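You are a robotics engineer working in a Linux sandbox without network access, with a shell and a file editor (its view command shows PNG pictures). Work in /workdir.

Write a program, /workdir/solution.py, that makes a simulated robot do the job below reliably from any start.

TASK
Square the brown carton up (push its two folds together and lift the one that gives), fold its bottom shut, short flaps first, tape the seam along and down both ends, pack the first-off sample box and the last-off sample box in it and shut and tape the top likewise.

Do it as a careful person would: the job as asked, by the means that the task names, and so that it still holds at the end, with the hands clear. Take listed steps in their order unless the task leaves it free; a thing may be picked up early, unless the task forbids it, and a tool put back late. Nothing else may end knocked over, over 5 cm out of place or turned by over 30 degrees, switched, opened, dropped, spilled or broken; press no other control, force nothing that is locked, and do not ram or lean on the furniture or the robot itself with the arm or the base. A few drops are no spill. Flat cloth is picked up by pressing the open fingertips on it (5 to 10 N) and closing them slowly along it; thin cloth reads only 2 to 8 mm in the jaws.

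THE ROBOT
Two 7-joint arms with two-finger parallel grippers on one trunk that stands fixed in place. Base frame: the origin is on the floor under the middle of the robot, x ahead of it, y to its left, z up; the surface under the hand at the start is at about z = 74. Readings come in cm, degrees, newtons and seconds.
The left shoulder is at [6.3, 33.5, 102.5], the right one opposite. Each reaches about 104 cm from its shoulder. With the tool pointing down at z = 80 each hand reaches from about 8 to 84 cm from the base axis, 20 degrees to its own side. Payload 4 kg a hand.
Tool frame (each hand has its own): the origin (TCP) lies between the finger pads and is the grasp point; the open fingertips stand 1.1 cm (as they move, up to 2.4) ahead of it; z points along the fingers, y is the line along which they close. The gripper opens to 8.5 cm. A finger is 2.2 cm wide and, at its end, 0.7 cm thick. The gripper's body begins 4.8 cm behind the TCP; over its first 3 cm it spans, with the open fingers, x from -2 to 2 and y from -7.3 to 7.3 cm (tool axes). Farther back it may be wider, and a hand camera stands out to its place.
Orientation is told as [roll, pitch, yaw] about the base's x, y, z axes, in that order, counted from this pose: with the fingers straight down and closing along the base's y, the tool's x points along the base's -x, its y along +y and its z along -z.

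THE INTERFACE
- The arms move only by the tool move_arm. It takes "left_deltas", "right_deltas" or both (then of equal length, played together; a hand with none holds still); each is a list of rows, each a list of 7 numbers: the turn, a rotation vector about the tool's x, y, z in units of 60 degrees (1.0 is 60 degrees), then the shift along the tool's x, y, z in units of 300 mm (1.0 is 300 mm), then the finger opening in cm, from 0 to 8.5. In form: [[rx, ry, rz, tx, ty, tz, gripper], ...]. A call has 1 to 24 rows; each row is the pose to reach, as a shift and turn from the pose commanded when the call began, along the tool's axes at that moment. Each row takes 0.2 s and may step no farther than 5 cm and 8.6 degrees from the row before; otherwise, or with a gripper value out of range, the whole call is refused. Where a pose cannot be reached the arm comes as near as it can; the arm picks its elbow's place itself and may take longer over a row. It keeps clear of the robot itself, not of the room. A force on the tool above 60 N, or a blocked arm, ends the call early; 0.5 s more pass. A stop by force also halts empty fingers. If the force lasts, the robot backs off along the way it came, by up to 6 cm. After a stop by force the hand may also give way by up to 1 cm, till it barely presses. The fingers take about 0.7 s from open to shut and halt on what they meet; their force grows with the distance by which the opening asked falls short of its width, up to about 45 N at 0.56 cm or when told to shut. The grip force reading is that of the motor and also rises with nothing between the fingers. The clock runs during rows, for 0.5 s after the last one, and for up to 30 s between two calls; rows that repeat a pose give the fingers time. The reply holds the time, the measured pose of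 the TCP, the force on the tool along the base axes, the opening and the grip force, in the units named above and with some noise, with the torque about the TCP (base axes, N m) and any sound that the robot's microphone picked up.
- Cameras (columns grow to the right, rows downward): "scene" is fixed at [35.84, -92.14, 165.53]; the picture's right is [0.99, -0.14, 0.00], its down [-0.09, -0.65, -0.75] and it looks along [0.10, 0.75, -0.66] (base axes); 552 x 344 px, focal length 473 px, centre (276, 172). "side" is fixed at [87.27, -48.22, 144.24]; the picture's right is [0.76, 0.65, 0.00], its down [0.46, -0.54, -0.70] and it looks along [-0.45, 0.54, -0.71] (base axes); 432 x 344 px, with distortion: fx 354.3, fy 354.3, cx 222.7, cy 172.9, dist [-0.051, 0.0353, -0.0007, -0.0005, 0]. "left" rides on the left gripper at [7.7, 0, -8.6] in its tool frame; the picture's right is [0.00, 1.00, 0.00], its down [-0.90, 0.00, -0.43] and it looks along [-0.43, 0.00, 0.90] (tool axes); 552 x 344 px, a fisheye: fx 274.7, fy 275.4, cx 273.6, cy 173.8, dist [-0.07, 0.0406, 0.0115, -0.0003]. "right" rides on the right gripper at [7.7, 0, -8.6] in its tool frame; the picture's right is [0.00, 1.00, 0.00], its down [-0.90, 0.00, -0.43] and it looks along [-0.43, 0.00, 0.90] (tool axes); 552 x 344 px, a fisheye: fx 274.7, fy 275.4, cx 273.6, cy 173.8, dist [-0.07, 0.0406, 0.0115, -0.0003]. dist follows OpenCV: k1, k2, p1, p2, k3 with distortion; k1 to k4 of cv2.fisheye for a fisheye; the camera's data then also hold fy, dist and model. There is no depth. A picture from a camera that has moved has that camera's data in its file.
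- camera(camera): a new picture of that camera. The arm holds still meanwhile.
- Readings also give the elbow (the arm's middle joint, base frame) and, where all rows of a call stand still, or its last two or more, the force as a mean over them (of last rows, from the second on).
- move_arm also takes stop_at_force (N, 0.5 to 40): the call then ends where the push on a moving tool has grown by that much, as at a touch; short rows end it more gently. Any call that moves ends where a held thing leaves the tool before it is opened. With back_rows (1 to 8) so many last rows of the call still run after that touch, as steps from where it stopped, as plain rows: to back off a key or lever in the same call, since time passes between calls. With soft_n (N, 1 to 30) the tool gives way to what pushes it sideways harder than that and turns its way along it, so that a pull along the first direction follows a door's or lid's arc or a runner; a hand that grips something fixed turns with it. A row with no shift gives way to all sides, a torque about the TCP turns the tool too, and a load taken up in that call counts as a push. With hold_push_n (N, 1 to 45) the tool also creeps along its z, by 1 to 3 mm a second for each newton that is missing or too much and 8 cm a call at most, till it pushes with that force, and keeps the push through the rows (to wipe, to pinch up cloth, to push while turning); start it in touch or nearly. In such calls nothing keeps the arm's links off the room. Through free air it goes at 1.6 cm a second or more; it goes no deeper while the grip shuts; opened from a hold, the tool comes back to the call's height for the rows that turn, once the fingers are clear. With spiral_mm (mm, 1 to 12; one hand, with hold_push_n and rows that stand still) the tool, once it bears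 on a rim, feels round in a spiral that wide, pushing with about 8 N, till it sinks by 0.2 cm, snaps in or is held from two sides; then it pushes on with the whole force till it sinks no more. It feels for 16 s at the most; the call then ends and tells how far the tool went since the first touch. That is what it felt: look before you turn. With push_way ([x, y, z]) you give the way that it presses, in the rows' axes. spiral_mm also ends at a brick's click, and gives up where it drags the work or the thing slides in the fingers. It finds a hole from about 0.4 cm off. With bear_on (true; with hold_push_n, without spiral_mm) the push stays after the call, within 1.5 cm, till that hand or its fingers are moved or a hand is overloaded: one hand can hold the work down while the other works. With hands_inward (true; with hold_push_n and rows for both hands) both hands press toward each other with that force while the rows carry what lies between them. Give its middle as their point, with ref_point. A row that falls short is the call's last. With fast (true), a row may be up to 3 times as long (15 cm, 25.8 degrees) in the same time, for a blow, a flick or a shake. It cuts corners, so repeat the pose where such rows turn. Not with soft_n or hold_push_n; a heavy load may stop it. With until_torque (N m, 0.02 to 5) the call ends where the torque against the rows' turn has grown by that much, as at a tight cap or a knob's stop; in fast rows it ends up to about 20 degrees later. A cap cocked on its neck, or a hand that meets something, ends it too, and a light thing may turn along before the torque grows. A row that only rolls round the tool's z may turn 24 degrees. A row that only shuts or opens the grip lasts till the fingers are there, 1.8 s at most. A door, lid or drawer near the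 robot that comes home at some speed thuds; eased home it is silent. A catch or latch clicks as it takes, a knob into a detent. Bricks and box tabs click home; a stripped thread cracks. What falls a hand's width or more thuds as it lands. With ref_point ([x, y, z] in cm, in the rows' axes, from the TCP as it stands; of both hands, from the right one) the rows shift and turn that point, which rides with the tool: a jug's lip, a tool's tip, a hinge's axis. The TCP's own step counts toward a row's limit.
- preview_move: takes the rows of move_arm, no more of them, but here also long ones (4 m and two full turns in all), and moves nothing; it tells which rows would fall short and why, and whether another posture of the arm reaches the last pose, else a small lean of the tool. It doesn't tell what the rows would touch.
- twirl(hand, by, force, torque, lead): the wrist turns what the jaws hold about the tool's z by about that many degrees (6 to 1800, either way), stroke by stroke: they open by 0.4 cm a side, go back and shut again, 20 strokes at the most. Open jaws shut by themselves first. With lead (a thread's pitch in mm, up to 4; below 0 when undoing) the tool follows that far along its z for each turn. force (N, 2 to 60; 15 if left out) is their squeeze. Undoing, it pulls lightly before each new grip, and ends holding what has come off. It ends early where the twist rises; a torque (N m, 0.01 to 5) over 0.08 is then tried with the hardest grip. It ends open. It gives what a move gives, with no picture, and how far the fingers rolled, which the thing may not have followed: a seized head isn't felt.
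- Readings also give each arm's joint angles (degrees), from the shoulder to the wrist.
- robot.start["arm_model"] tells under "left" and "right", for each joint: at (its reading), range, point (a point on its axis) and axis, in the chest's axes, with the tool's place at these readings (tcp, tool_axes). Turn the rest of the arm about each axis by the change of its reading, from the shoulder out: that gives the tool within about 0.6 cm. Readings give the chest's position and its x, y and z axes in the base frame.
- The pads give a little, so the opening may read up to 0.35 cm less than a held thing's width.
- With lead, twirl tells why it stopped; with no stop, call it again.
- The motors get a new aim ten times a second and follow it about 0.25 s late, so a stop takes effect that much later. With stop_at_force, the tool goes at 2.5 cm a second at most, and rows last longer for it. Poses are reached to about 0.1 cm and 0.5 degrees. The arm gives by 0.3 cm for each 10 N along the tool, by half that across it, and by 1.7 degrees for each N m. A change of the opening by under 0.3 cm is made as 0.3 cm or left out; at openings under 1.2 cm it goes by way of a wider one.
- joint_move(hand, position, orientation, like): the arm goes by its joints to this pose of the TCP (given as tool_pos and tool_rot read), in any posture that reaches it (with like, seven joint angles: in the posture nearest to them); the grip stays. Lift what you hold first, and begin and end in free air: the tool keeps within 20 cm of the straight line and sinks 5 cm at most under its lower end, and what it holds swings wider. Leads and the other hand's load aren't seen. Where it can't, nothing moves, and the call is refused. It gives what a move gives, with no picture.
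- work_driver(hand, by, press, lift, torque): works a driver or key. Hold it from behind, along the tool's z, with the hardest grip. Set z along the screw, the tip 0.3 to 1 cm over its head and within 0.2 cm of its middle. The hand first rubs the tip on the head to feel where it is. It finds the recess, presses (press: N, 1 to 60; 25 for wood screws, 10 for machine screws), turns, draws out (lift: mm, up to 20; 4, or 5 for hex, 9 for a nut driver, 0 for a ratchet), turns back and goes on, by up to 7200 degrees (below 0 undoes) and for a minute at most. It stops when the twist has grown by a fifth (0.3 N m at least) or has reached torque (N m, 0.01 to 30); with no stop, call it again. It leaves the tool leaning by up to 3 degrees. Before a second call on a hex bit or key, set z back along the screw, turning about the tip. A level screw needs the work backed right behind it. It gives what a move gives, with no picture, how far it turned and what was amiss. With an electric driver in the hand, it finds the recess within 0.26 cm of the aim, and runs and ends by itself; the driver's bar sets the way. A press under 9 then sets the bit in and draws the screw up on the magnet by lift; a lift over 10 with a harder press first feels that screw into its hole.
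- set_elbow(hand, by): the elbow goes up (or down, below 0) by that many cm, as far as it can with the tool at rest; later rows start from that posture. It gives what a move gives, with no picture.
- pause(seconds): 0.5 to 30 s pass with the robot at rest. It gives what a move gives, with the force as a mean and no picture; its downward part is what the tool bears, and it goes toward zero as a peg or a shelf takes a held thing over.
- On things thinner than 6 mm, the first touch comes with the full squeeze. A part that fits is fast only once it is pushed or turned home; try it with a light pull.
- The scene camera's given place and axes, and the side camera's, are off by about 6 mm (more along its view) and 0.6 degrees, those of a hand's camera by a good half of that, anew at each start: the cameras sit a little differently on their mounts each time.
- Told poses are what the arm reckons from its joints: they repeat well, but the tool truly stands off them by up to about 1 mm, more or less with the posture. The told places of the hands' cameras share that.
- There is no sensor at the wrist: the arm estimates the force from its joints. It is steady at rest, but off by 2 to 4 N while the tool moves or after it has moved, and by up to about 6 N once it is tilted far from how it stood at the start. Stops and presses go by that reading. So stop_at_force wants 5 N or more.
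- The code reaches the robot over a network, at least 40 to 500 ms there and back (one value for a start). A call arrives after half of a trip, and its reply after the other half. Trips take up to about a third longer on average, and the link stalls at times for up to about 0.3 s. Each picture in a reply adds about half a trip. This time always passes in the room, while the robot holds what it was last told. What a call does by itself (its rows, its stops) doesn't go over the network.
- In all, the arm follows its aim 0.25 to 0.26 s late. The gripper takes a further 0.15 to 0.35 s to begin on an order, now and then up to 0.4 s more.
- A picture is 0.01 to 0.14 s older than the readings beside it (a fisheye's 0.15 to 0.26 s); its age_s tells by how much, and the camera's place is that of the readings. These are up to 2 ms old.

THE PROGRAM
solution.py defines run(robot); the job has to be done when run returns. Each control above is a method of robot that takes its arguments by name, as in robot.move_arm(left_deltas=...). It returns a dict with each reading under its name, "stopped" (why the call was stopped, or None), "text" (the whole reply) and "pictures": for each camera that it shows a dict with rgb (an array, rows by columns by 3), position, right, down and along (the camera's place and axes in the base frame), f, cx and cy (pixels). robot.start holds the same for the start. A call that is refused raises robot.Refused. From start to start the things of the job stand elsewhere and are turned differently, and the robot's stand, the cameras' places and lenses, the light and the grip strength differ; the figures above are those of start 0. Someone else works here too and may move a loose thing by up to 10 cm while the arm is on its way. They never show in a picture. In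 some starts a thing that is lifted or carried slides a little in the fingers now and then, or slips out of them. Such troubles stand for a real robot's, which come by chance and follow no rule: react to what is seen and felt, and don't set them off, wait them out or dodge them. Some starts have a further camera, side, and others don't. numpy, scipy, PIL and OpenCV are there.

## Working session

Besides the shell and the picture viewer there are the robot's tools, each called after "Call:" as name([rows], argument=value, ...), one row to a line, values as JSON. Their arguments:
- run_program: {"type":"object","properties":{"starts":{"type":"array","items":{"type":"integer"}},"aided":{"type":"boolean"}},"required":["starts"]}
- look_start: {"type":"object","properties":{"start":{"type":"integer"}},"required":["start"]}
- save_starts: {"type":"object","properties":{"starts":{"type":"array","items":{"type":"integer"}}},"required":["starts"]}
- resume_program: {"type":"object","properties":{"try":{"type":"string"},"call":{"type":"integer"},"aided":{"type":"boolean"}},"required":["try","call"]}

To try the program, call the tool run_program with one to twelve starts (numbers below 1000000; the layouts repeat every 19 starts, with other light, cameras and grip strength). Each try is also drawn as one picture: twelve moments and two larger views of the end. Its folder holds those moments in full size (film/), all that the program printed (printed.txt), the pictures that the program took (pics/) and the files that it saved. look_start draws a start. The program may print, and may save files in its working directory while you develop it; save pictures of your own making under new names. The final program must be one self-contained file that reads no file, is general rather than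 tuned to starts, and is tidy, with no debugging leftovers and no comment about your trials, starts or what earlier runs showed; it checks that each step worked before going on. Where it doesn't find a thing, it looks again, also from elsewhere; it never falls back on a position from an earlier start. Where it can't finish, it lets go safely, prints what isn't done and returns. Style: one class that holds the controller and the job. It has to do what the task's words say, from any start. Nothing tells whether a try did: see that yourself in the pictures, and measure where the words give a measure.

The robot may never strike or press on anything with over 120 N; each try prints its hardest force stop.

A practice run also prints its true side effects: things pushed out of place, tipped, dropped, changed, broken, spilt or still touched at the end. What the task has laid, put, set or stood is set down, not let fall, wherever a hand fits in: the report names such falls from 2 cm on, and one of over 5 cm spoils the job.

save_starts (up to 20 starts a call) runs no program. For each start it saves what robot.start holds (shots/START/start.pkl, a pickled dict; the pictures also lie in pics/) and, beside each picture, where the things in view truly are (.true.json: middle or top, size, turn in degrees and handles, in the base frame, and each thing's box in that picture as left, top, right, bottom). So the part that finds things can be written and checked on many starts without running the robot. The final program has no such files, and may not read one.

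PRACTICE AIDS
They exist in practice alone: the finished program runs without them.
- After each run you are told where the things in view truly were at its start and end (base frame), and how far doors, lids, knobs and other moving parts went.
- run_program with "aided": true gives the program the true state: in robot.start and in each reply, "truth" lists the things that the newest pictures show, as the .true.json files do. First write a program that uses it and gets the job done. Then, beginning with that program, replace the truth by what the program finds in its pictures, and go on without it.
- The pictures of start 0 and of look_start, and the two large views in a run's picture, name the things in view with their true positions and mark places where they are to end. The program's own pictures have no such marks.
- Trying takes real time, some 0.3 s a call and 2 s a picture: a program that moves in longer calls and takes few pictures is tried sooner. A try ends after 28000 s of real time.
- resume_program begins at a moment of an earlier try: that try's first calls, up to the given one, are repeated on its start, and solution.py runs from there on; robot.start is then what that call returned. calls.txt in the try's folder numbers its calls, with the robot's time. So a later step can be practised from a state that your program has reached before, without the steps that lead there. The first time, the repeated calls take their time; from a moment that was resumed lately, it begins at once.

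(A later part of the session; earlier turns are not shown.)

```bash
cd /workdir && sed -n 1,420p job.py
```

```text
"""Erect a carton, tape its bottom, pack two sample boxes in it and tape its top.

Lengths are in cm and angles in degrees, in the robot's base frame. A tool pose is
(position, axes, opening). On the carton, u runs along the seam towards the right
hand's end and n = Z x u runs across it.
"""
import re

import cv2
import numpy as np
from scipy.optimize import minimize
from scipy.spatial.transform import Rotation

X, Y, Z = np.eye(3)
HANDS = ('left', 'right')
SIDE = {'left': -1, 'right': 1}
TABLE = 74.0
CAMERA = np.array([7.7, 0, -8.6])
# Joint angles beyond these would turn the wrist inside out.
NATURAL = np.array([180, 180, 180, 180, 125, 180, 180])
TRIES = 6

# The carton: half lengths between its creases, flap length and card thickness.
LONG, WIDE, TALL, FLAP, CARD = 10.0, 7.0, 5.05, 7.0, 0.35
# Height of the middle of its body when it lies on a long wall, stands on its open
# top flaps or stands on its shut bottom.
MIDDLE = {'flat': CARD, 'lying': WIDE + CARD, 'inverted': TALL + FLAP + 0.05, 'upright': TALL + 0.2}
# The angles of its left, right, far and near flaps as the folding goes on.
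FOLDS = [[0, 0, 0, 0], [65, 65, 0, 0], [87, 87, 50, 42], [90, 90, 90, 90]]

BOX = np.array([6.8, 3.6, 6.8])
NAMES = {'green': 'first-off sample box', 'blue': 'last-off sample box'}

# The tape gun as it lies, from its middle: along the handle, to the left and up.
GUN_HEIGHT = 2.9
GUN_GRIP = np.array([-4.2, -1.76, 0.8])
GUN_ROLLER = np.array([14.15, -5.05, 0.0])
GUN_HUB = np.array([3.7, 0.95, 2.5])
HUB_RADIUS = 3.75


def sin(deg):
    return np.sin(np.radians(deg))


def cos(deg):
    return np.cos(np.radians(deg))


def unit(v):
    return np.asarray(v, float) / np.linalg.norm(v)


def rot(axis, deg):
    return Rotation.from_rotvec(unit(axis) * np.radians(deg)).as_matrix()


def rotvec(matrix):
    return np.degrees(Rotation.from_matrix(matrix).as_rotvec())


def heading(start, end):
    """The turn about the vertical from one direction to another."""
    return np.degrees(np.arctan2(np.cross(start, end)[2], start @ end))


def blend(start, end, part):
    return start @ Rotation.from_rotvec(np.radians(rotvec(start.T @ end)) * part).as_matrix()


def axes(fingers, camera):
    """Tool axes with the fingers along one direction and the camera towards another."""
    z = unit(fingers)
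    y = unit(np.cross(z, camera))
    return np.column_stack([np.cross(y, z), y, z])


def tips_at(point, tool, gap):
    """The pose that puts the point midway between the fingertips at a given place."""
    lead = np.interp(gap, [0, 2.5, 5, 7, 8.5], [2.4, 2.35, 2.08, 1.6, 1.1])
    return point - lead * tool[:, 2], tool, gap


def looking(eye, target):
    """The pose of a hand whose camera is at one place and looks at another."""
    sight = unit(target - eye)
    fingers = rot(np.cross(Z, sight), 25.5) @ sight
    tool = axes(fingers, fingers - sight)
    return eye - tool @ CAMERA, tool, 8.5


def shifted(pose, by):
    return (pose[0] + by, *pose[1:])


def project(view, points):
    """The pixels at which a hand's fisheye camera shows points."""
    x, y, z = np.moveaxis((points - view['position']) @ view['frame'], -1, 0)
    radius = np.hypot(x, y) + 1e-9
    angle = np.arctan2(radius, z)
    scale = angle * np.polyval([*view['dist'][::-1], 1], angle ** 2) / radius
    return np.stack([view['cx'] + view['f'] * x * scale, view['cy'] + view['fy'] * y * scale], -1)


def unproject(view, pixel, height):
    """The x and y of what a pixel shows, if it is at a height above the table."""
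    matrix = np.array([[view['f'], 0, view['cx']], [0, view['fy'], view['cy']], [0, 0, 1]])
    x, y = cv2.fisheye.undistortPoints(np.array([[pixel]], float), matrix, np.array(view['dist']))[0, 0]
    ray = view['frame'] @ [x, y, 1]
    return (view['position'] + ray * (TABLE + height - view['position'][2]) / min(ray[2], -1e-3))[:2]


def sample(view, image, points):
    """An image's values where a view shows points, and 0 beyond its borders."""
    pixels = project(view, points).astype(np.float32)
    return cv2.remap(np.float32(image), pixels[..., 0], pixels[..., 1], cv2.INTER_LINEAR)


def patch(origin, first, firsts, second, seconds):
    """A grid of points on a plane."""
    return origin + np.multiply.outer(firsts, first)[:, None] + np.multiply.outer(seconds, second)


def table_colour(view):
    table = patch(TABLE * Z, X, np.arange(30, 62), Y, np.arange(-64, 30))
    found = sample(view, view['rgb'], table).reshape(-1, 3)
    found = found[(found.min(1) > 30) & (found.max(1) < 252)]
    white = np.median(found[found.min(1) >= np.percentile(found.min(1), 85)], 0)
    return white / white.mean()


def colour_masks(rgb, cast):
    picture = cv2.GaussianBlur(np.float32(rgb / cast), (0, 0), 0.7)
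    picture /= np.percentile(picture.min(2), 93)
    red, green, blue = np.moveaxis(picture + 0.02, -1, 0)
    warmth, yellowness = (red - blue) / red, (green - blue) / np.maximum(red - blue, 1e-3)
    masks = {'card': (warmth > 0.2) & (yellowness > 0.27) & (yellowness < 0.85) & (red > 0.27),
             'red': (green < 0.68 * red) & (yellowness < 0.22) & (red > 0.15),
             'green': (red < 0.75 * green) & (blue < 0.87 * green) & (green > 0.1),
             'blue': (red < 0.62 * blue) & (green < 0.85 * blue) & (blue > 0.14)}
    masks['tape'] = masks['card'] & (warmth > 0.56)
    for colour in NAMES:
        filled = cv2.morphologyEx(np.uint8(masks[colour]), cv2.MORPH_CLOSE, np.ones((5, 5)))
        for outline in cv2.findContours(filled, cv2.RETR_EXTERNAL, cv2.CHAIN_APPROX_SIMPLE)[0]:
            cv2.fillConvexPoly(filled, cv2.convexHull(outline), 1)
        masks[colour] = filled > 0
    masks['plain'] = (picture.max(2) > 0.25) & ~np.any(list(masks.values()), 0)
    return masks


def blobs(views, colour, height):
    """Where on the table the larger patches of a colour are."""
    places = []
    for view in views:
        _, _, stats, centres = cv2.connectedComponentsWithStats(np.uint8(view[colour]))
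        places += [unproject(view, centres[index], height)
                   for index in 1 + np.argsort(-stats[1:, 4])[:5] if stats[index, 4] > 120]
    return [(x, y) for x, y in places if 15 < x < 75 and -75 < y < 40]


def faces(corners):
    """Four-cornered faces with their edges cut up, since a fisheye bends them."""
    corners, part = np.array(corners, float)[:, :, None], np.arange(4)[:, None] / 4
    return (corners * (1 - part) + np.roll(corners, -1, 1) * part).reshape(-1, 16, 3)


def block(size, middle):
    ring = np.array([[-1, -1, 0], [1, -1, 0], [1, 1, 0], [-1, 1, 0]]) / 2
    return faces([np.roll(ring + side * Z, turn, 1)
                  for turn in range(3) for side in (-0.5, 0.5)]) * size + middle


def disc(radius, middle):
    angles = np.arange(16) * 22.5
    return (middle + 1.01 * radius * np.column_stack([cos(angles), sin(angles), 0 * angles]))[None]


def carton_shape(stance, square, upper, lower):
    """The carton on the table, with u along x. Its walls meet at the angle square.

    upper and lower are the angles by which the left, right, far and near flaps are folded in.
    """
    lean = (WIDE + CARD / 2) * np.array([cos(square), -sin(square), 0])
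    long = (LONG + CARD / 2) * X
    walls = [(-long, lean, X), (long, lean, -X), (-lean, long, -Y), (lean, long, Y)]
    corners = []
    for index, (middle, half, inward) in enumerate(walls):
        edges = [middle + TALL * Z, middle - TALL * Z]
        parts = [edges]
        for edge, way, angle in zip(edges, (Z, -Z), (upper[index], lower[index])):
            crease = edge + CARD * sin(angle) * way * (index > 1)
            parts.append([crease, crease + FLAP * (way * cos(angle) + inward * sin(angle))])
        corners += [[a - half, a + half, b + half, b - half] for a, b in parts]
    if stance == 'lying':
        return faces(corners) @ rot(X, 90) + MIDDLE[stance] * sin(square) * Z
    return faces(corners) + MIDDLE[stance] * Z


def placed(shape, x, y, yaw):
    return shape @ rot(Z, -yaw) + [x, y, TABLE]


def silhouette(view, shape):
    mask = np.zeros(view['plain'].shape, np.uint8)
    for outline in np.int32(np.clip(project(view, shape), -2000, 2000) * 16):
        cv2.fillPoly(mask, [outline], 1, cv2.LINE_8, 4)
    return mask


def fit(views, colour, shape, guesses, steps):
    """The values for which shape(*values) best covers a colour, and how well, from 0 to 1."""
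    gains = [np.float32(np.where(view[colour], 1, np.where(view['plain'], -1, -0.15))) for view in views]

    def gain(values):
        outline = shape(*values)
        return sum(cv2.sumElems(cv2.bitwise_and(image, image, mask=silhouette(view, outline)))[0]
                   for view, image in zip(views, gains))

    values = max(np.array(guesses, float), key=gain)
    for size in (1, 0.3):
        simplex = values + size * np.vstack([np.zeros(len(steps)), np.diag(steps)])
        values = minimize(lambda values: -gain(values), values, method='Nelder-Mead', options=dict(
            initial_simplex=simplex, xatol=0.05, fatol=5, maxfev=70 * len(steps))).x
    both = either = 0
    for view in views:
        mask = silhouette(view, shape(*values))
        near = cv2.dilate(mask, np.ones((25, 25))) > 0
        both += np.sum(view[colour] & (mask > 0))
        either += np.sum(view[colour] & near | (mask > 0) & view['plain'])
    return values, both / (either + 100)


def locate(views, colour, shape, turns, mark):
    """Place, direction and quality of a rigid shape whose colour is centred on a mark."""
    guesses = [(*(place - (rot(Z, yaw) @ mark)[:2]), yaw)
               for place in blobs(views, colour, mark[2]) for yaw in turns]
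    if not guesses:
        return None, None, 0.0
    (x, y, yaw), quality = fit(views, colour, lambda *at: placed(shape, *at), guesses, [1.5, 1.5, 8])
    return np.array([x, y, TABLE]), rot(Z, yaw) @ X, quality


def shows_tape(views, origin, way, span, across):
    """Whether a strip along a line is redder, or shinier, than the card on both sides of it."""
    for view in views:
        left, strip, right = (
            np.median(sample(view, view['rgb'], patch(origin, way, span, across, side + np.arange(
                -0.8, 0.9, 0.2))), 1) + 1 for side in (-4.5, 0, 4.5))
        ratio = strip / np.sqrt(left * right)
        if np.mean((ratio[:, 0] > 1.07 * ratio[:, 1]) | (ratio[:, 0] > 1.3)) > 0.85:
            return True
    return False


FLAT_CARTON = block([2 * (LONG + WIDE) + 0.2, 2 * (TALL + FLAP), 2 * CARD], CARD * Z)
STANDING_BOX = block(BOX, BOX[2] / 2 * Z)
FALLEN_BOX = block(BOX[[0, 2, 1]], BOX[1] / 2 * Z)
GUN = np.vstack([block([13.05, 2.1, 3.4], [-8.82, GUN_GRIP[1], GUN_HEIGHT]),
                 disc(HUB_RADIUS, GUN_HUB + GUN_HEIGHT * Z)])


class Job:
    """The controller of both arms, and the job that it does with them."""

    def __init__(self, robot):
        self.robot = robot
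        self.now = robot.start
        self.arms = self.arm_models()
        self.aim = {hand: (*self.pose(hand), 8.5) for hand in HANDS}
        self.held = {}
        self.cast, self.mount = {}, {hand: np.zeros(3) for hand in HANDS}
        self.views = []
        self.fold_spot = self.tape_spot = self.park_line = None
        self.stance, self.last_stance, self.at, self.u = 'flat', 'flat', None, -Y
        self.corner, self.flaps, self.bottom_shut = 0, FOLDS[0], False
        self.boxes = {}
        self.gun = self.gun_home = self.hub = self.roller = None

    # ---- The arms' geometry ----

    def arm_models(self):
        start = self.robot.start
        chest, origin = np.array(start['chest axes']).T, np.array(start['chest position'])
        return {hand: dict(at=np.array(model['at']), range=np.array(model['range']),
                           points=np.array(model['point']) @ chest.T + origin,
                           axes=np.array([chest @ unit(axis) for axis in model['axis']]),
                           tcp=chest @ model['tcp'] + origin,
                           tool=chest @ np.array(model['tool_axes']).T)
                for hand, model in start['arm_model'].items() if hand in HANDS}

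    def forward(self, hand, joints):
        """The tool's position and axes, and the joints' points and axes, at these angles."""
        arm = self.arms[hand]
        turns = Rotation.from_rotvec(arm['axes'] * np.radians(joints - arm['at'])[:, None])
        total, shift, points, ways = np.eye(3), np.zeros(3), [], []
        for turn, point, axis in zip(turns.as_matrix(), arm['points'], arm['axes']):
            points.append(total @ point + shift)
            ways.append(total @ axis)
            shift = shift + total @ (point - turn @ point)
            total = total @ turn
        return total @ arm['tcp'] + shift, total @ arm['tool'], np.array(points), np.array(ways)

    def leeway(self, hand, path):
        """How far the joints stay from their ends along a path; below 0 if it is out of reach."""
        low, high = np.clip(self.arms[hand]['range'].T, -NATURAL, NATURAL)
        joints, least = np.array(self.now[hand + '_joint angles']), 90.0
        counts = [self.row_count(*leg, 10, 25) for leg in zip([self.aim[hand]] + path, path)]
        for goal, tool, _ in self.rows(self.aim[hand], path, counts):
            for count in range(16):
                tcp, now, points, ways = self.forward(hand, joints)
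                error = np.r_[(goal - tcp) / 30, np.radians(rotvec(tool @ now.T))]
                if count > 7 and np.linalg.norm(error) < 2e-3:
                    break
                jacobian = np.vstack([np.cross(ways, tcp - points).T / 30, ways.T])
                inverse = jacobian.T @ np.linalg.inv(jacobian @ jacobian.T + 1e-3 * np.eye(6))
                change = inverse @ error
                if count < 7:
                    crowding = ((2 * joints - low - high) / (high - low)) ** 5
                    elbow_up = np.cross(ways, points[3] - points)[:, 2] * (np.arange(7) < 3) / 80
                    change += 0.08 * (np.eye(7) - inverse @ jacobian) @ (elbow_up - crowding)
                change *= min(1, 0.4 / (abs(change).max() + 1e-9))
                joints = np.clip(joints + np.degrees(change), low, high)
            miss = np.linalg.norm(error)
            room = min((joints - low).min(), (high - joints).min())
            least = min(least, room if miss < 0.01 else -100 * miss)
        return least

    # ---- Moving ----

    def pose(self, hand):
        turn = Rotation.from_euler('xyz', self.now[hand + '_tool_rot'], degrees=True)
        return np.array(self.now[hand + '_tool_pos']), turn.as_matrix() * [-1, 1, -1]

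    def force(self, hand):
        return np.array(self.now[hand + '_contact_force'])

    def resync(self, hand):
        self.aim[hand] = (*self.pose(hand), self.aim[hand][2])

    @staticmethod
    def row_count(start, end, step, turn):
        return max(1, int(np.ceil(max(np.linalg.norm(end[0] - start[0]) / step,
                                      np.linalg.norm(rotvec(start[1].T @ end[1])) / turn) - 1e-6)))

    @staticmethod
    def rows(start, path, counts):
        """A path with each of its legs cut into so many rows."""
        return [(last[0] + (end[0] - last[0]) * part, blend(last[1], end[1], part), end[2])
                for last, end, count in zip([start] + path, path, counts)
                for part in np.arange(1, count + 1) / count]

    def go(self, step=4.0, turn=8.0, hold=0, guard=None, **paths):
        """Moves one hand or both through poses, in step. False if the guard's force stopped them."""
        paths = {hand: path if isinstance(path, list) else [path] for hand, path in paths.items()}
        length = max(map(len, paths.values())) + hold
        paths = {hand: path + path[-1:] * (length - len(path)) for hand, path in paths.items()}
        counts = [max(self.row_count(([self.aim[hand]] + path)[index], path[index], step, turn)
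                      for hand, path in paths.items()) for index in range(length)]
        paths = {hand: self.rows(self.aim[hand], path, counts) for hand, path in paths.items()}
        done = 0
        while done < sum(counts):
            lead = max(self.row_count(self.aim[hand], rows[done], 4.9, 8.55)
                       for hand, rows in paths.items())
            played = self.play({hand: (self.rows(self.aim[hand], [rows[done]], [lead])
                                       + rows[done + 1:])[:24] for hand, rows in paths.items()}, guard)
            self.check_held()
            if played is None and guard:
                return False
            if played is None or played < lead:
                raise RuntimeError('a hand was stopped on its way')
            done += played - lead + 1
        if any(self.row_count(self.aim[hand], rows[-1], 1.5, 8) > 1 for hand, rows in paths.items()):
            raise RuntimeError('a hand cannot reach where it has to go')
        return True

    def approach(self, **paths):
        """Goes where nothing should be in the way, slowly enough to stop at a touch."""
        if not self.go(step=2, guard=12, **paths):
            raise RuntimeError('a hand met something')

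    def check_held(self):
        for hand, (name, width) in list(self.held.items()):
            if self.now[hand + '_finger_gap'] < width:
                del self.held[hand]
                raise RuntimeError(f'the {name} is not in the fingers')

    def play(self, paths, guard):
        """One call of move_arm. Gives the number of rows done, or None after a stop by force."""
        order = {'stop_at_force': guard} if guard else {}
        for hand, rows in paths.items():
            origin, frame, _ = self.aim[hand]
            order[hand + '_deltas'] = [
                np.r_[rotvec(frame.T @ tool) / 60, frame.T @ (point - origin) / 30, gap].tolist()
                for point, tool, gap in rows]
        self.now = self.robot.move_arm(**order)
        text, stopped = self.now['text'], self.now['stopped']
        done = len(next(iter(paths.values())))
        if stopped and re.search(r'row \d+', stopped):
            done = min(done, int(re.search(r'row (\d+)', stopped).group(1)))
        for hand, rows in paths.items():
            self.aim[hand] = rows[done - 1]
            if stopped or hand + ' hand out of reach' in text:
                self.resync(hand)
        return None if stopped and 'left the tool' not in stopped else done

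    def swing_path(self, hand, goal, long_way):
        """Straight to a pose, with the wrist twisting the short or the long way round."""
        start, frame, _ = self.aim[hand]
        normal = np.cross(frame[:, 2], goal[1][:, 2])
        tilt = np.degrees(np.arctan2(np.linalg.norm(normal), frame[:, 2] @ goal[1][:, 2]))
        normal = normal if tilt > 0.01 else X
        twist = heading(X, (rot(normal, tilt) @ frame).T @ goal[1][:, 0])
        twist -= long_way * 360 * np.sign(twist)
        count = 1 + int(max(np.linalg.norm(goal[0] - start) / 4.5, np.hypot(tilt, twist) / 8.3))
        return [(start + (goal[0] - start) * part,
                 rot(normal, tilt * part) @ frame @ rot(Z, twist * part), goal[2])
                for part in np.arange(1, count + 1) / count]

    def best_swing(self, hand, path):
        """The leeway and the rows of the better swing to the first pose of a path."""
```

```bash
cd /workdir && sed -n 420,830p job.py
```

```text
        """The leeway and the rows of the better swing to the first pose of a path."""
        options = []
        for long_way in (False, True):
            rows = self.swing_path(hand, path[0], long_way)
            leeway = min(self.leeway(hand, rows[2::3] + path), 12)
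            options.append((leeway - len(rows) / 20, rows))
            if leeway == 12:
                break
        return max(options, key=lambda option: option[0])

    def swing(self, **paths):
        """Through free air to the first pose of each path, so that the rest of it is in reach."""
        rows = {hand: self.best_swing(hand, path if isinstance(path, list) else [path])[1]
                for hand, path in paths.items()}
        self.go(step=4.8, turn=8.5, **rows)

    def either_way(self, hand, path):
        """The path, or the same with the gripper turned half round, whichever the arm does best."""
        turned = [(point, tool * [-1, -1, 1], gap) for point, tool, gap in path]
        return max(path, turned, key=lambda option: self.best_swing(hand, option)[0])

    def set_gap(self, hand, gap, hold=3):
        self.go(hold=hold, **{hand: (*self.aim[hand][:2], gap)})

    def grip(self, hand, name, gap, width):
        """Shuts the fingers on a thing. From then on they have to stay a width apart."""
        self.set_gap(hand, gap, 4)
        self.held[hand] = name, width
        self.check_held()

    def set_down(self, hand, pose, gap):
        """Lowers the held thing to a pose, or till it touches, and lets go of it."""
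        self.go(step=0.3, guard=9, hold=1, **{hand: pose})
        del self.held[hand]
        self.set_gap(hand, gap)

    def press(self, hand, way, force, load, give, most):
        """Moves along a direction, by no more than a length, till load() reads a force.

        give is how far the hand goes for each newton.
        """
        gone = 0.0
        for _ in range(12):
            missing = force - load()
            step = np.clip(gone + give * missing, -most, most) - gone
            if abs(missing) < 0.2 * force or abs(step) < 0.05:
                break
            self.go(**{hand: shifted(self.aim[hand], step * way)}, step=0.3, hold=1)
            gone += step
        if load() < 0.5 * force:
            raise RuntimeError('there is nothing to press on')

    def rise(self, height, hands=HANDS):
        """Straight up to a height above the table."""
        low = {hand: TABLE + height - self.aim[hand][0][2] for hand in hands}
        low = {hand: shifted(self.aim[hand], by * Z) for hand, by in low.items() if by > 0.5}
        if low:
            self.go(**low)

    def raise_elbows(self):
        for hand in HANDS:
            lacking = TABLE + 43 - self.now[hand + '_elbow'][2]
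            if lacking > 2:
                self.now = self.robot.set_elbow(hand=hand, by=lacking)

    def pause(self, seconds):
        self.now = self.robot.pause(seconds=seconds)

    # ---- Looking ----

    def see(self, *hands):
        """Pictures from the hands' cameras, with their colours sorted."""
        self.pause(0.5)
        views = []
        for hand in hands:
            view = dict(self.robot.camera(camera=hand)['pictures'][hand])
            view['frame'] = np.transpose([view['right'], view['down'], view['along']])
            view['position'] = view['position'] + view['frame'] @ self.mount[hand]
            if hand not in self.cast:
                self.cast[hand] = table_colour(view)
            views.append({**view, **colour_masks(view['rgb'], self.cast[hand])})
        return views

    def see_from(self, poses):
        self.rise(min(pose[0][2] for pose in poses.values()) - TABLE - 5)
        self.swing(**poses)
        return self.see(*HANDS)

    def look_around(self):
        """Finds the boxes and the tape gun, and the carton while it is flat."""
        for x in (45, 38, 53):
            views = [view for places in ((30, -30), (6, -56)) for view in self.see_from(
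                {hand: (np.array([x, y, TABLE + 35]), axes(-Z, -SIDE[hand] * Y), 8.5)
                 for hand, y in zip(HANDS, places)})]
            if (all(self.is_packed(colour) or self.find_box(colour, views) for colour in NAMES)
                    and self.find_gun(views) and (self.stance != 'flat' or self.find_flat(views))):
                return views
        raise RuntimeError('the carton, a sample box or the tape gun is not to be seen')

    def survey(self):
        """Finds the things, and the room that there is for the work."""
        views = self.look_around()
        known = np.vstack([
            placed(FLAT_CARTON * 1.08, *self.at[:2], heading(X, self.u)),
            placed(block([22, 16, 7], [6, 0, 3]), *self.gun[0][:2], heading(X, self.gun[1]))])
        xs, depth = np.arange(50, 66), 62
        for view in views:
            clutter = np.uint8(view['card'] & (silhouette(view, known) == 0))
            clutter = cv2.morphologyEx(clutter, cv2.MORPH_OPEN, np.ones((5, 5)))
            taken = sample(view, clutter, patch(TABLE * Z, X, xs, Y, np.arange(-28, 16))).sum(1) > 1
            depth = min([depth, *xs[taken] - 4])
        self.fold_spot = np.array([np.clip(depth - 13, 41, 44), -4, TABLE])
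        self.tape_spot = np.array([np.clip(depth - 17, 38, 43), 0, TABLE])
        ys = np.arange(24, 33)
        light = sample(views[0], views[0]['rgb'].max(2), patch(TABLE * Z, Y, ys, X, np.arange(36, 58)))
        light = np.percentile(light, 30, axis=1)
        self.park_line = min([29, *ys[light < 0.45 * light.max()] - 3])
        self.calibrate()

    def calibrate(self):
        """Finds how far each camera is off its told place, from the flat carton seen two ways."""
        over = np.array([np.clip(self.at[0] + 2, 40, 56), self.at[1], TABLE + 33])
        views = self.view_carton() + self.see_from(
            {hand: (over - SIDE[hand] * 14 * Y, axes(-Z, X), 8.5) for hand in HANDS})
        rows, places = [0.2 * np.eye(8)[2:]], [np.zeros(6)]
        for index, view in enumerate(views):
            (x, y, _, z), quality = fit(
                [view], 'card', lambda x, y, yaw, z: placed(FLAT_CARTON + z * Z, x, y, yaw),
                [[*self.at[:2], heading(X, self.u), 0]], [1, 1, 2, 1])
            if quality > 0.8:
                rows.append(np.hstack([np.eye(3, 2), np.kron(np.eye(2)[index % 2], -view['frame'])]))
                places.append([x, y, z])
        errors = np.linalg.lstsq(np.vstack(rows), np.hstack(places), rcond=None)[0][2:].reshape(2, 3)
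        if abs(errors).max() < 1.5:
            self.mount = {hand: self.mount[hand] + error for hand, error in zip(HANDS, errors)}

    def view_carton(self, swing=0):
        """Pictures of the carton from above its two ends."""
        out = rot(Z, np.clip(heading(X, -self.u), 55, 78) + swing) @ X
        target = self.at + max(MIDDLE[self.stance], 6) * Z
        over = np.array([np.clip(target[0], 39, 46), np.clip(target[1], -14, 8), target[2] + 31])
        return self.see_from({hand: looking(over - SIDE[hand] * 23 * out, target) for hand in HANDS})

    def find_flat(self, views):
        """Finds the flat carton. The slots between its flaps are nearer to its left end."""
        at, u, quality = locate(views, 'card', FLAT_CARTON, range(0, 180, 20), 2 * CARD * Z)
        if quality < 0.82:
            return False

        def slot(way):
            lines = patch(at + 2 * CARD * Z, way, np.arange(-4, -2.2, 0.1), np.cross(Z, way),
                          np.r_[-11:-6:0.5, 6:11:0.5])
            shades = [sample(view, view['rgb'][..., 0], lines).mean(1) for view in views]
            return sum(np.median(shade) - shade.min() for shade in shades if shade.min() > 0)

        self.at, self.u, self.corner = at, max(u, -u, key=slot), 0
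        return True

    def find_erect(self, views, stance):
        """Measures where the carton is, how square it is and how its upper flaps stand."""
        lower = FOLDS[3] if self.bottom_shut and stance != 'inverted' else FOLDS[0]

        def shape(x, y, yaw, corner, *flaps):
            return placed(carton_shape(stance, corner, flaps or FOLDS[0], lower), x, y, yaw)

        forms = ([[corner] for corner in (88, 60, 35)] if stance == 'lying'
                 else [[90, *flaps] for flaps in FOLDS])
        guesses = [[*place, heading(X, self.u) + yaw, *form] for form in forms
                   for place in [self.at[:2]] + blobs(views, 'card', MIDDLE[stance])
                   for yaw in (0, -30, 30, -60, 60)]
        values, quality = fit(views, 'card', shape, guesses, [1.5, 1.5, 8, 8, 15, 15, 15, 15][:len(guesses[0])])
        if quality < 0.87 or values[3] < 15:
            return False
        self.at, self.u = np.array([*values[:2], TABLE]), rot(Z, values[2]) @ X
        self.corner, self.flaps = values[3], list(values[4:]) or FOLDS[0]
        return True

    def find_carton(self):
        """Finds the carton as it should stand now, or else as it stood before."""
        for swing in (0, 25, -12):
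            self.views = views = self.view_carton(swing)
            for stance in dict.fromkeys([self.stance, self.last_stance]):
                if self.find_flat(views) if stance == 'flat' else self.find_erect(views, stance):
                    self.stance = self.last_stance = stance
                    return
        raise RuntimeError('the carton is not to be seen as it should stand')

    def find_box(self, colour, views):
        """Finds a sample box. If it has fallen over, the name on its label marks its top."""
        standing = locate(views, colour, STANDING_BOX, range(0, 180, 30), 5 * Z)
        fallen = locate(views, colour, FALLEN_BOX, range(0, 90, 30), 3 * Z)
        at, way, quality = max(standing, fallen, key=lambda found: found[2])
        if quality < 0.55:
            return False

        def label(way):
            band = patch(at + BOX[1] * Z, way, np.arange(1.5, 2.3, 0.1), np.cross(Z, way),
                         np.arange(-2.2, 2.3, 0.1))
            return sum(sample(view, view['rgb'].max(2), band).mean() for view in views)

        if fallen[2] > standing[2]:
            way = min((rot(Z, turn) @ way for turn in range(0, 360, 90)), key=label)
        self.boxes[colour] = at, way, fallen[2] > standing[2]
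        return True

    def find_gun(self, views):
        at, along, quality = locate(views, 'red', GUN, range(0, 360, 6), GUN_HUB + GUN_HEIGHT * Z)
        if quality > 0.6:
            self.gun = at, along
        return quality > 0.6

    def find_hub(self):
        """Where the red hub of the held gun is, along the tool's axes."""
        view, = self.see('right')
        point, tool = self.pose('right')
        return fit([{**view, 'plain': ~view['red']}], 'red',
                   lambda *hub: point + disc(HUB_RADIUS, hub) @ tool.T,
                   [(GUN_HUB - GUN_GRIP) * [1, -1, -1]], [0.5, 0.5, 0.5])[0]

    # ---- The carton's frame ----

    @property
    def n(self):
        return np.cross(Z, self.u)

    @property
    def middle(self):
        return self.at + MIDDLE[self.stance] * Z

    @property
    def rim(self):
        """The middle of the plane of the upper creases."""
        return self.middle + TALL * Z

    def stand_by(self, hand):
        self.swing(**{hand: (np.array([42, -SIDE[hand] * 33, TABLE + 31]),
                             axes(-Z, -SIDE[hand] * Y), 8.5)})

    # ---- The sample boxes ----

    @staticmethod
    def over_box(at, side, height, gap, lean=0):
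        """The hand at a height over a place, with its camera to one side and leaning away from it."""
        return at + height * Z, axes(-Z * cos(lean) + side * sin(lean), side), gap

    def plan_box(self, colour, side):
        """The turn and lean with which the left hand best grips a box."""
        at, way, fallen = self.boxes[colour]
        for lean in (0, 20, -20):
            options = []
            for turn in range(0, 360, 90 if fallen else 180):
                toward = rot(Z, turn) @ way
                leeway = self.best_swing(
                    'left', [self.over_box(at, toward, height, 8.5, lean) for height in (19, 4)])[0]
                crowded = self.stance != 'flat' and np.linalg.norm(at + 10 * toward - self.at) < 16
                twist = abs(heading(toward, rot(Z, turn * fallen) @ side))
                options.append((leeway - twist / 40 - 15 * crowded, leeway, turn))
            _, leeway, turn = max(options)
            if leeway > 0:
                break
        return turn, lean

    def carry_box(self, colour, spot, side, lift):
        """Takes a box with the left hand and sets it down at a spot, lengthwise along side.

        A fallen box is set down with its top towards side.
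        """
        for _ in range(TRIES):
            turn, lean = self.plan_box(colour, side)
            at, way, fallen = self.boxes[colour]
            width, level = (BOX[0], 2.2) if fallen else (BOX[1], BOX[2] - 1.3)
            gap, toward = min(width + 2.2, 8.5), rot(Z, turn) @ way
            self.rise(20, ['left'])
            self.swing(left=[self.over_box(at, toward, height, gap, lean) for height in (19, level)])
            for height, slack in ((level + 5.5, 3), (level, 1)):
                if not self.find_box(colour, self.see('left')):
                    raise RuntimeError(f'the {NAMES[colour]} is not where it was')
                last, (at, way, now_fallen) = at, self.boxes[colour]
                way = rot(Z, turn) @ way if fallen else way * np.sign(way @ toward)
                if np.linalg.norm(at - last) > slack or now_fallen != fallen or way @ toward < 0.9:
                    break
                toward = way
                self.approach(left=self.over_box(at, toward, height, gap, lean))
            else:
                break
        else:
            raise RuntimeError(f'the {NAMES[colour]} does not stay in place')
        self.set_gap('left', width + 0.4, 1)
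        self.grip('left', NAMES[colour], width - 0.3, width - 0.17)
        above, low, down = (self.over_box(spot, rot(Z, turn * fallen) @ side, level + height,
                                          width - 0.3, lean) for height in (lift, 2, -0.2))
        self.go(left=shifted(self.aim['left'], lift * Z), step=3)
        self.swing(left=[above, down])
        self.approach(left=low)
        self.set_down('left', down, min(width + 1.2, 8.5))
        self.boxes[colour] = spot, side, fallen
        self.go(left=shifted(self.aim['left'], max(lift, 14) * Z), step=3)

    def stand_box_up(self, colour):
        """Takes a box that lies with its top to the left by its ends, and turns it upright."""
        at, top, _ = self.boxes[colour]

        def pose(part, lift, gap=BOX[0] - 0.3):
            turn = rot(np.cross(top, Z), 90 * part)
            middle = (BOX[1] * cos(90 * part) + BOX[2] * sin(90 * part)) / 2
            tool = axes(-Z * cos(50) - top * sin(50), Z)
            return at + (middle + lift) * Z + turn @ (0.7 * (top + Z)), turn @ tool, gap

        self.swing(left=[pose(0, 12, 8.5), pose(0, 0), pose(0.5, 1), pose(1, 0)])
        self.approach(left=pose(0, 0, 8.5))
        self.set_gap('left', BOX[0] + 0.4, 1)
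        self.grip('left', NAMES[colour], BOX[0] - 0.3, BOX[0] - 0.17)
        self.go(left=[pose(part, 1.2) for part in np.linspace(0, 1, 7)], step=1.5)
        self.set_down('left', pose(1, -0.2), 8.5)
        self.go(left=shifted(self.aim['left'], 14 * Z), step=3)
        self.swing(left=self.over_box(at, X, 19, 8.5))

    def is_parked(self, colour):
        at, _, fallen = self.boxes[colour]
        return not fallen and at[0] > 35 and at[1] > self.park_line - 1.5

    def park(self, colour):
        """Stands a box at the left, out of the way of the work."""
        at, _, fallen = self.boxes[colour]
        others = [box[0] for name, box in self.boxes.items() if name != colour]
        spots = [np.array([x, self.park_line, TABLE]) for x in range(36, 60)]
        spot = min(spots, key=lambda spot: abs(spot[0] - np.clip(at[0], 38, 52)) + 10 * sum(
            max(0, 12.5 - np.linalg.norm(spot - other)) for other in others))
        self.carry_box(colour, spot, Y if fallen else X, 8.5 if self.stance == 'flat' else 19.3)
        if self.boxes[colour][2]:
            self.stand_box_up(colour)
        if not self.find_box(colour, self.see('left')):
            raise RuntimeError(f'the {NAMES[colour]} is not where it was set down')

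    def park_boxes(self):
        for colour in NAMES:
            if not self.is_parked(colour):
                self.park(colour)

    def is_packed(self, colour):
        """Whether the last pictures of the open carton show a box's colour through its mouth."""
        if self.stance != 'upright':
            return False
        mouth = patch(self.rim + FLAP * Z, self.u, np.arange(-9, 9, 0.5), self.n, np.arange(-6, 6, 0.5))
        return max(self.flaps) > 40 or any(
            sample(view, view[colour], mouth).mean() > 0.012 for view in self.views)

    def pack(self, colour):
        """Stands a box in one end of the carton, with the hand's camera over the other end."""
        self.stand_by('right')
        if not self.is_parked(colour):
            self.park(colour)
            self.find_carton()
            self.stand_by('right')
        end = -1 if colour == 'green' else 1
        self.carry_box(colour, self.at + 4.2 * end * self.u + 2 * CARD * Z, -end * self.u, 19.3)
        self.find_carton()

    # ---- Squaring the carton up ----

    def place_flat(self):
        """Presses on the flat carton with both hands and slides it to the work spot."""
        goal = self.fold_spot - 3 * Y
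        for _ in range(TRIES):
            self.find_carton()
            at, twist = self.at, heading(self.u, -Y)
            if np.linalg.norm(goal - at) < 2 and abs(twist) < 5:
                return
            u = self.u if abs(twist) < 90 else -self.u
            twist = np.clip(heading(-Y, u) + twist, -92, 92) - heading(-Y, u)

            def pose(hand, part, height):
                way = SIDE[hand] * rot(Z, twist * part ** 1.5) @ u
                point = at + (goal - at) * part + 12 * way + height * Z
                return tips_at(point, axes(-Z, way), 8.0)

            paths = {hand: self.either_way(hand, [pose(hand, 0, 12), pose(hand, 0, 2.5)] + [
                pose(hand, part, 0.45) for part in np.linspace(0, 1, 9)] + [pose(hand, 1, 4)])
                for hand in HANDS}
            self.swing(**paths)
            self.approach(**{hand: path[1] for hand, path in paths.items()})
            self.go(**{hand: path[2] for hand, path in paths.items()}, step=0.6, hold=1)
            self.go(**{hand: path[3:] for hand, path in paths.items()}, step=1.5, turn=4)
            self.at, self.u = goal, rot(Z, twist) @ self.u
        raise RuntimeError('the flat carton does not slide to the work spot')

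    def square(self):
        """Pushes the two folds together, lifts the right one and sets the creases past square."""
        if self.stance == 'flat':
            self.place_flat()
        u, base = self.u, self.at - WIDE * cos(self.corner) * self.u

        def finger(side, lean, along, height):
            """Both fingertips' inner edges at a place; lean is outwards."""
            tool = axes(-Z * cos(lean) - side * u * sin(lean), side * u)
            edge = base + along * u + (height + max(0, -2.2 * tool[2, 0])) * Z
            return tips_at(edge + 1.1 * tool[:, 0], tool, 5.0)

        def left(along, height, lean=7):
            return finger(-1, lean, along, height)

        def right(along, height, lean=-6):
            return finger(1, lean, along, height)

        def arc(angle, out, down, lean):
            return right(LONG + 2 * WIDE * cos(angle) + out, 2 * WIDE * sin(angle) + 0.3 - down, lean)

        slant = u * cos(20) - Z * sin(20)
        fork = axes(-u * sin(20) - Z * cos(20), self.n)

        def over_fold(along, height):
```

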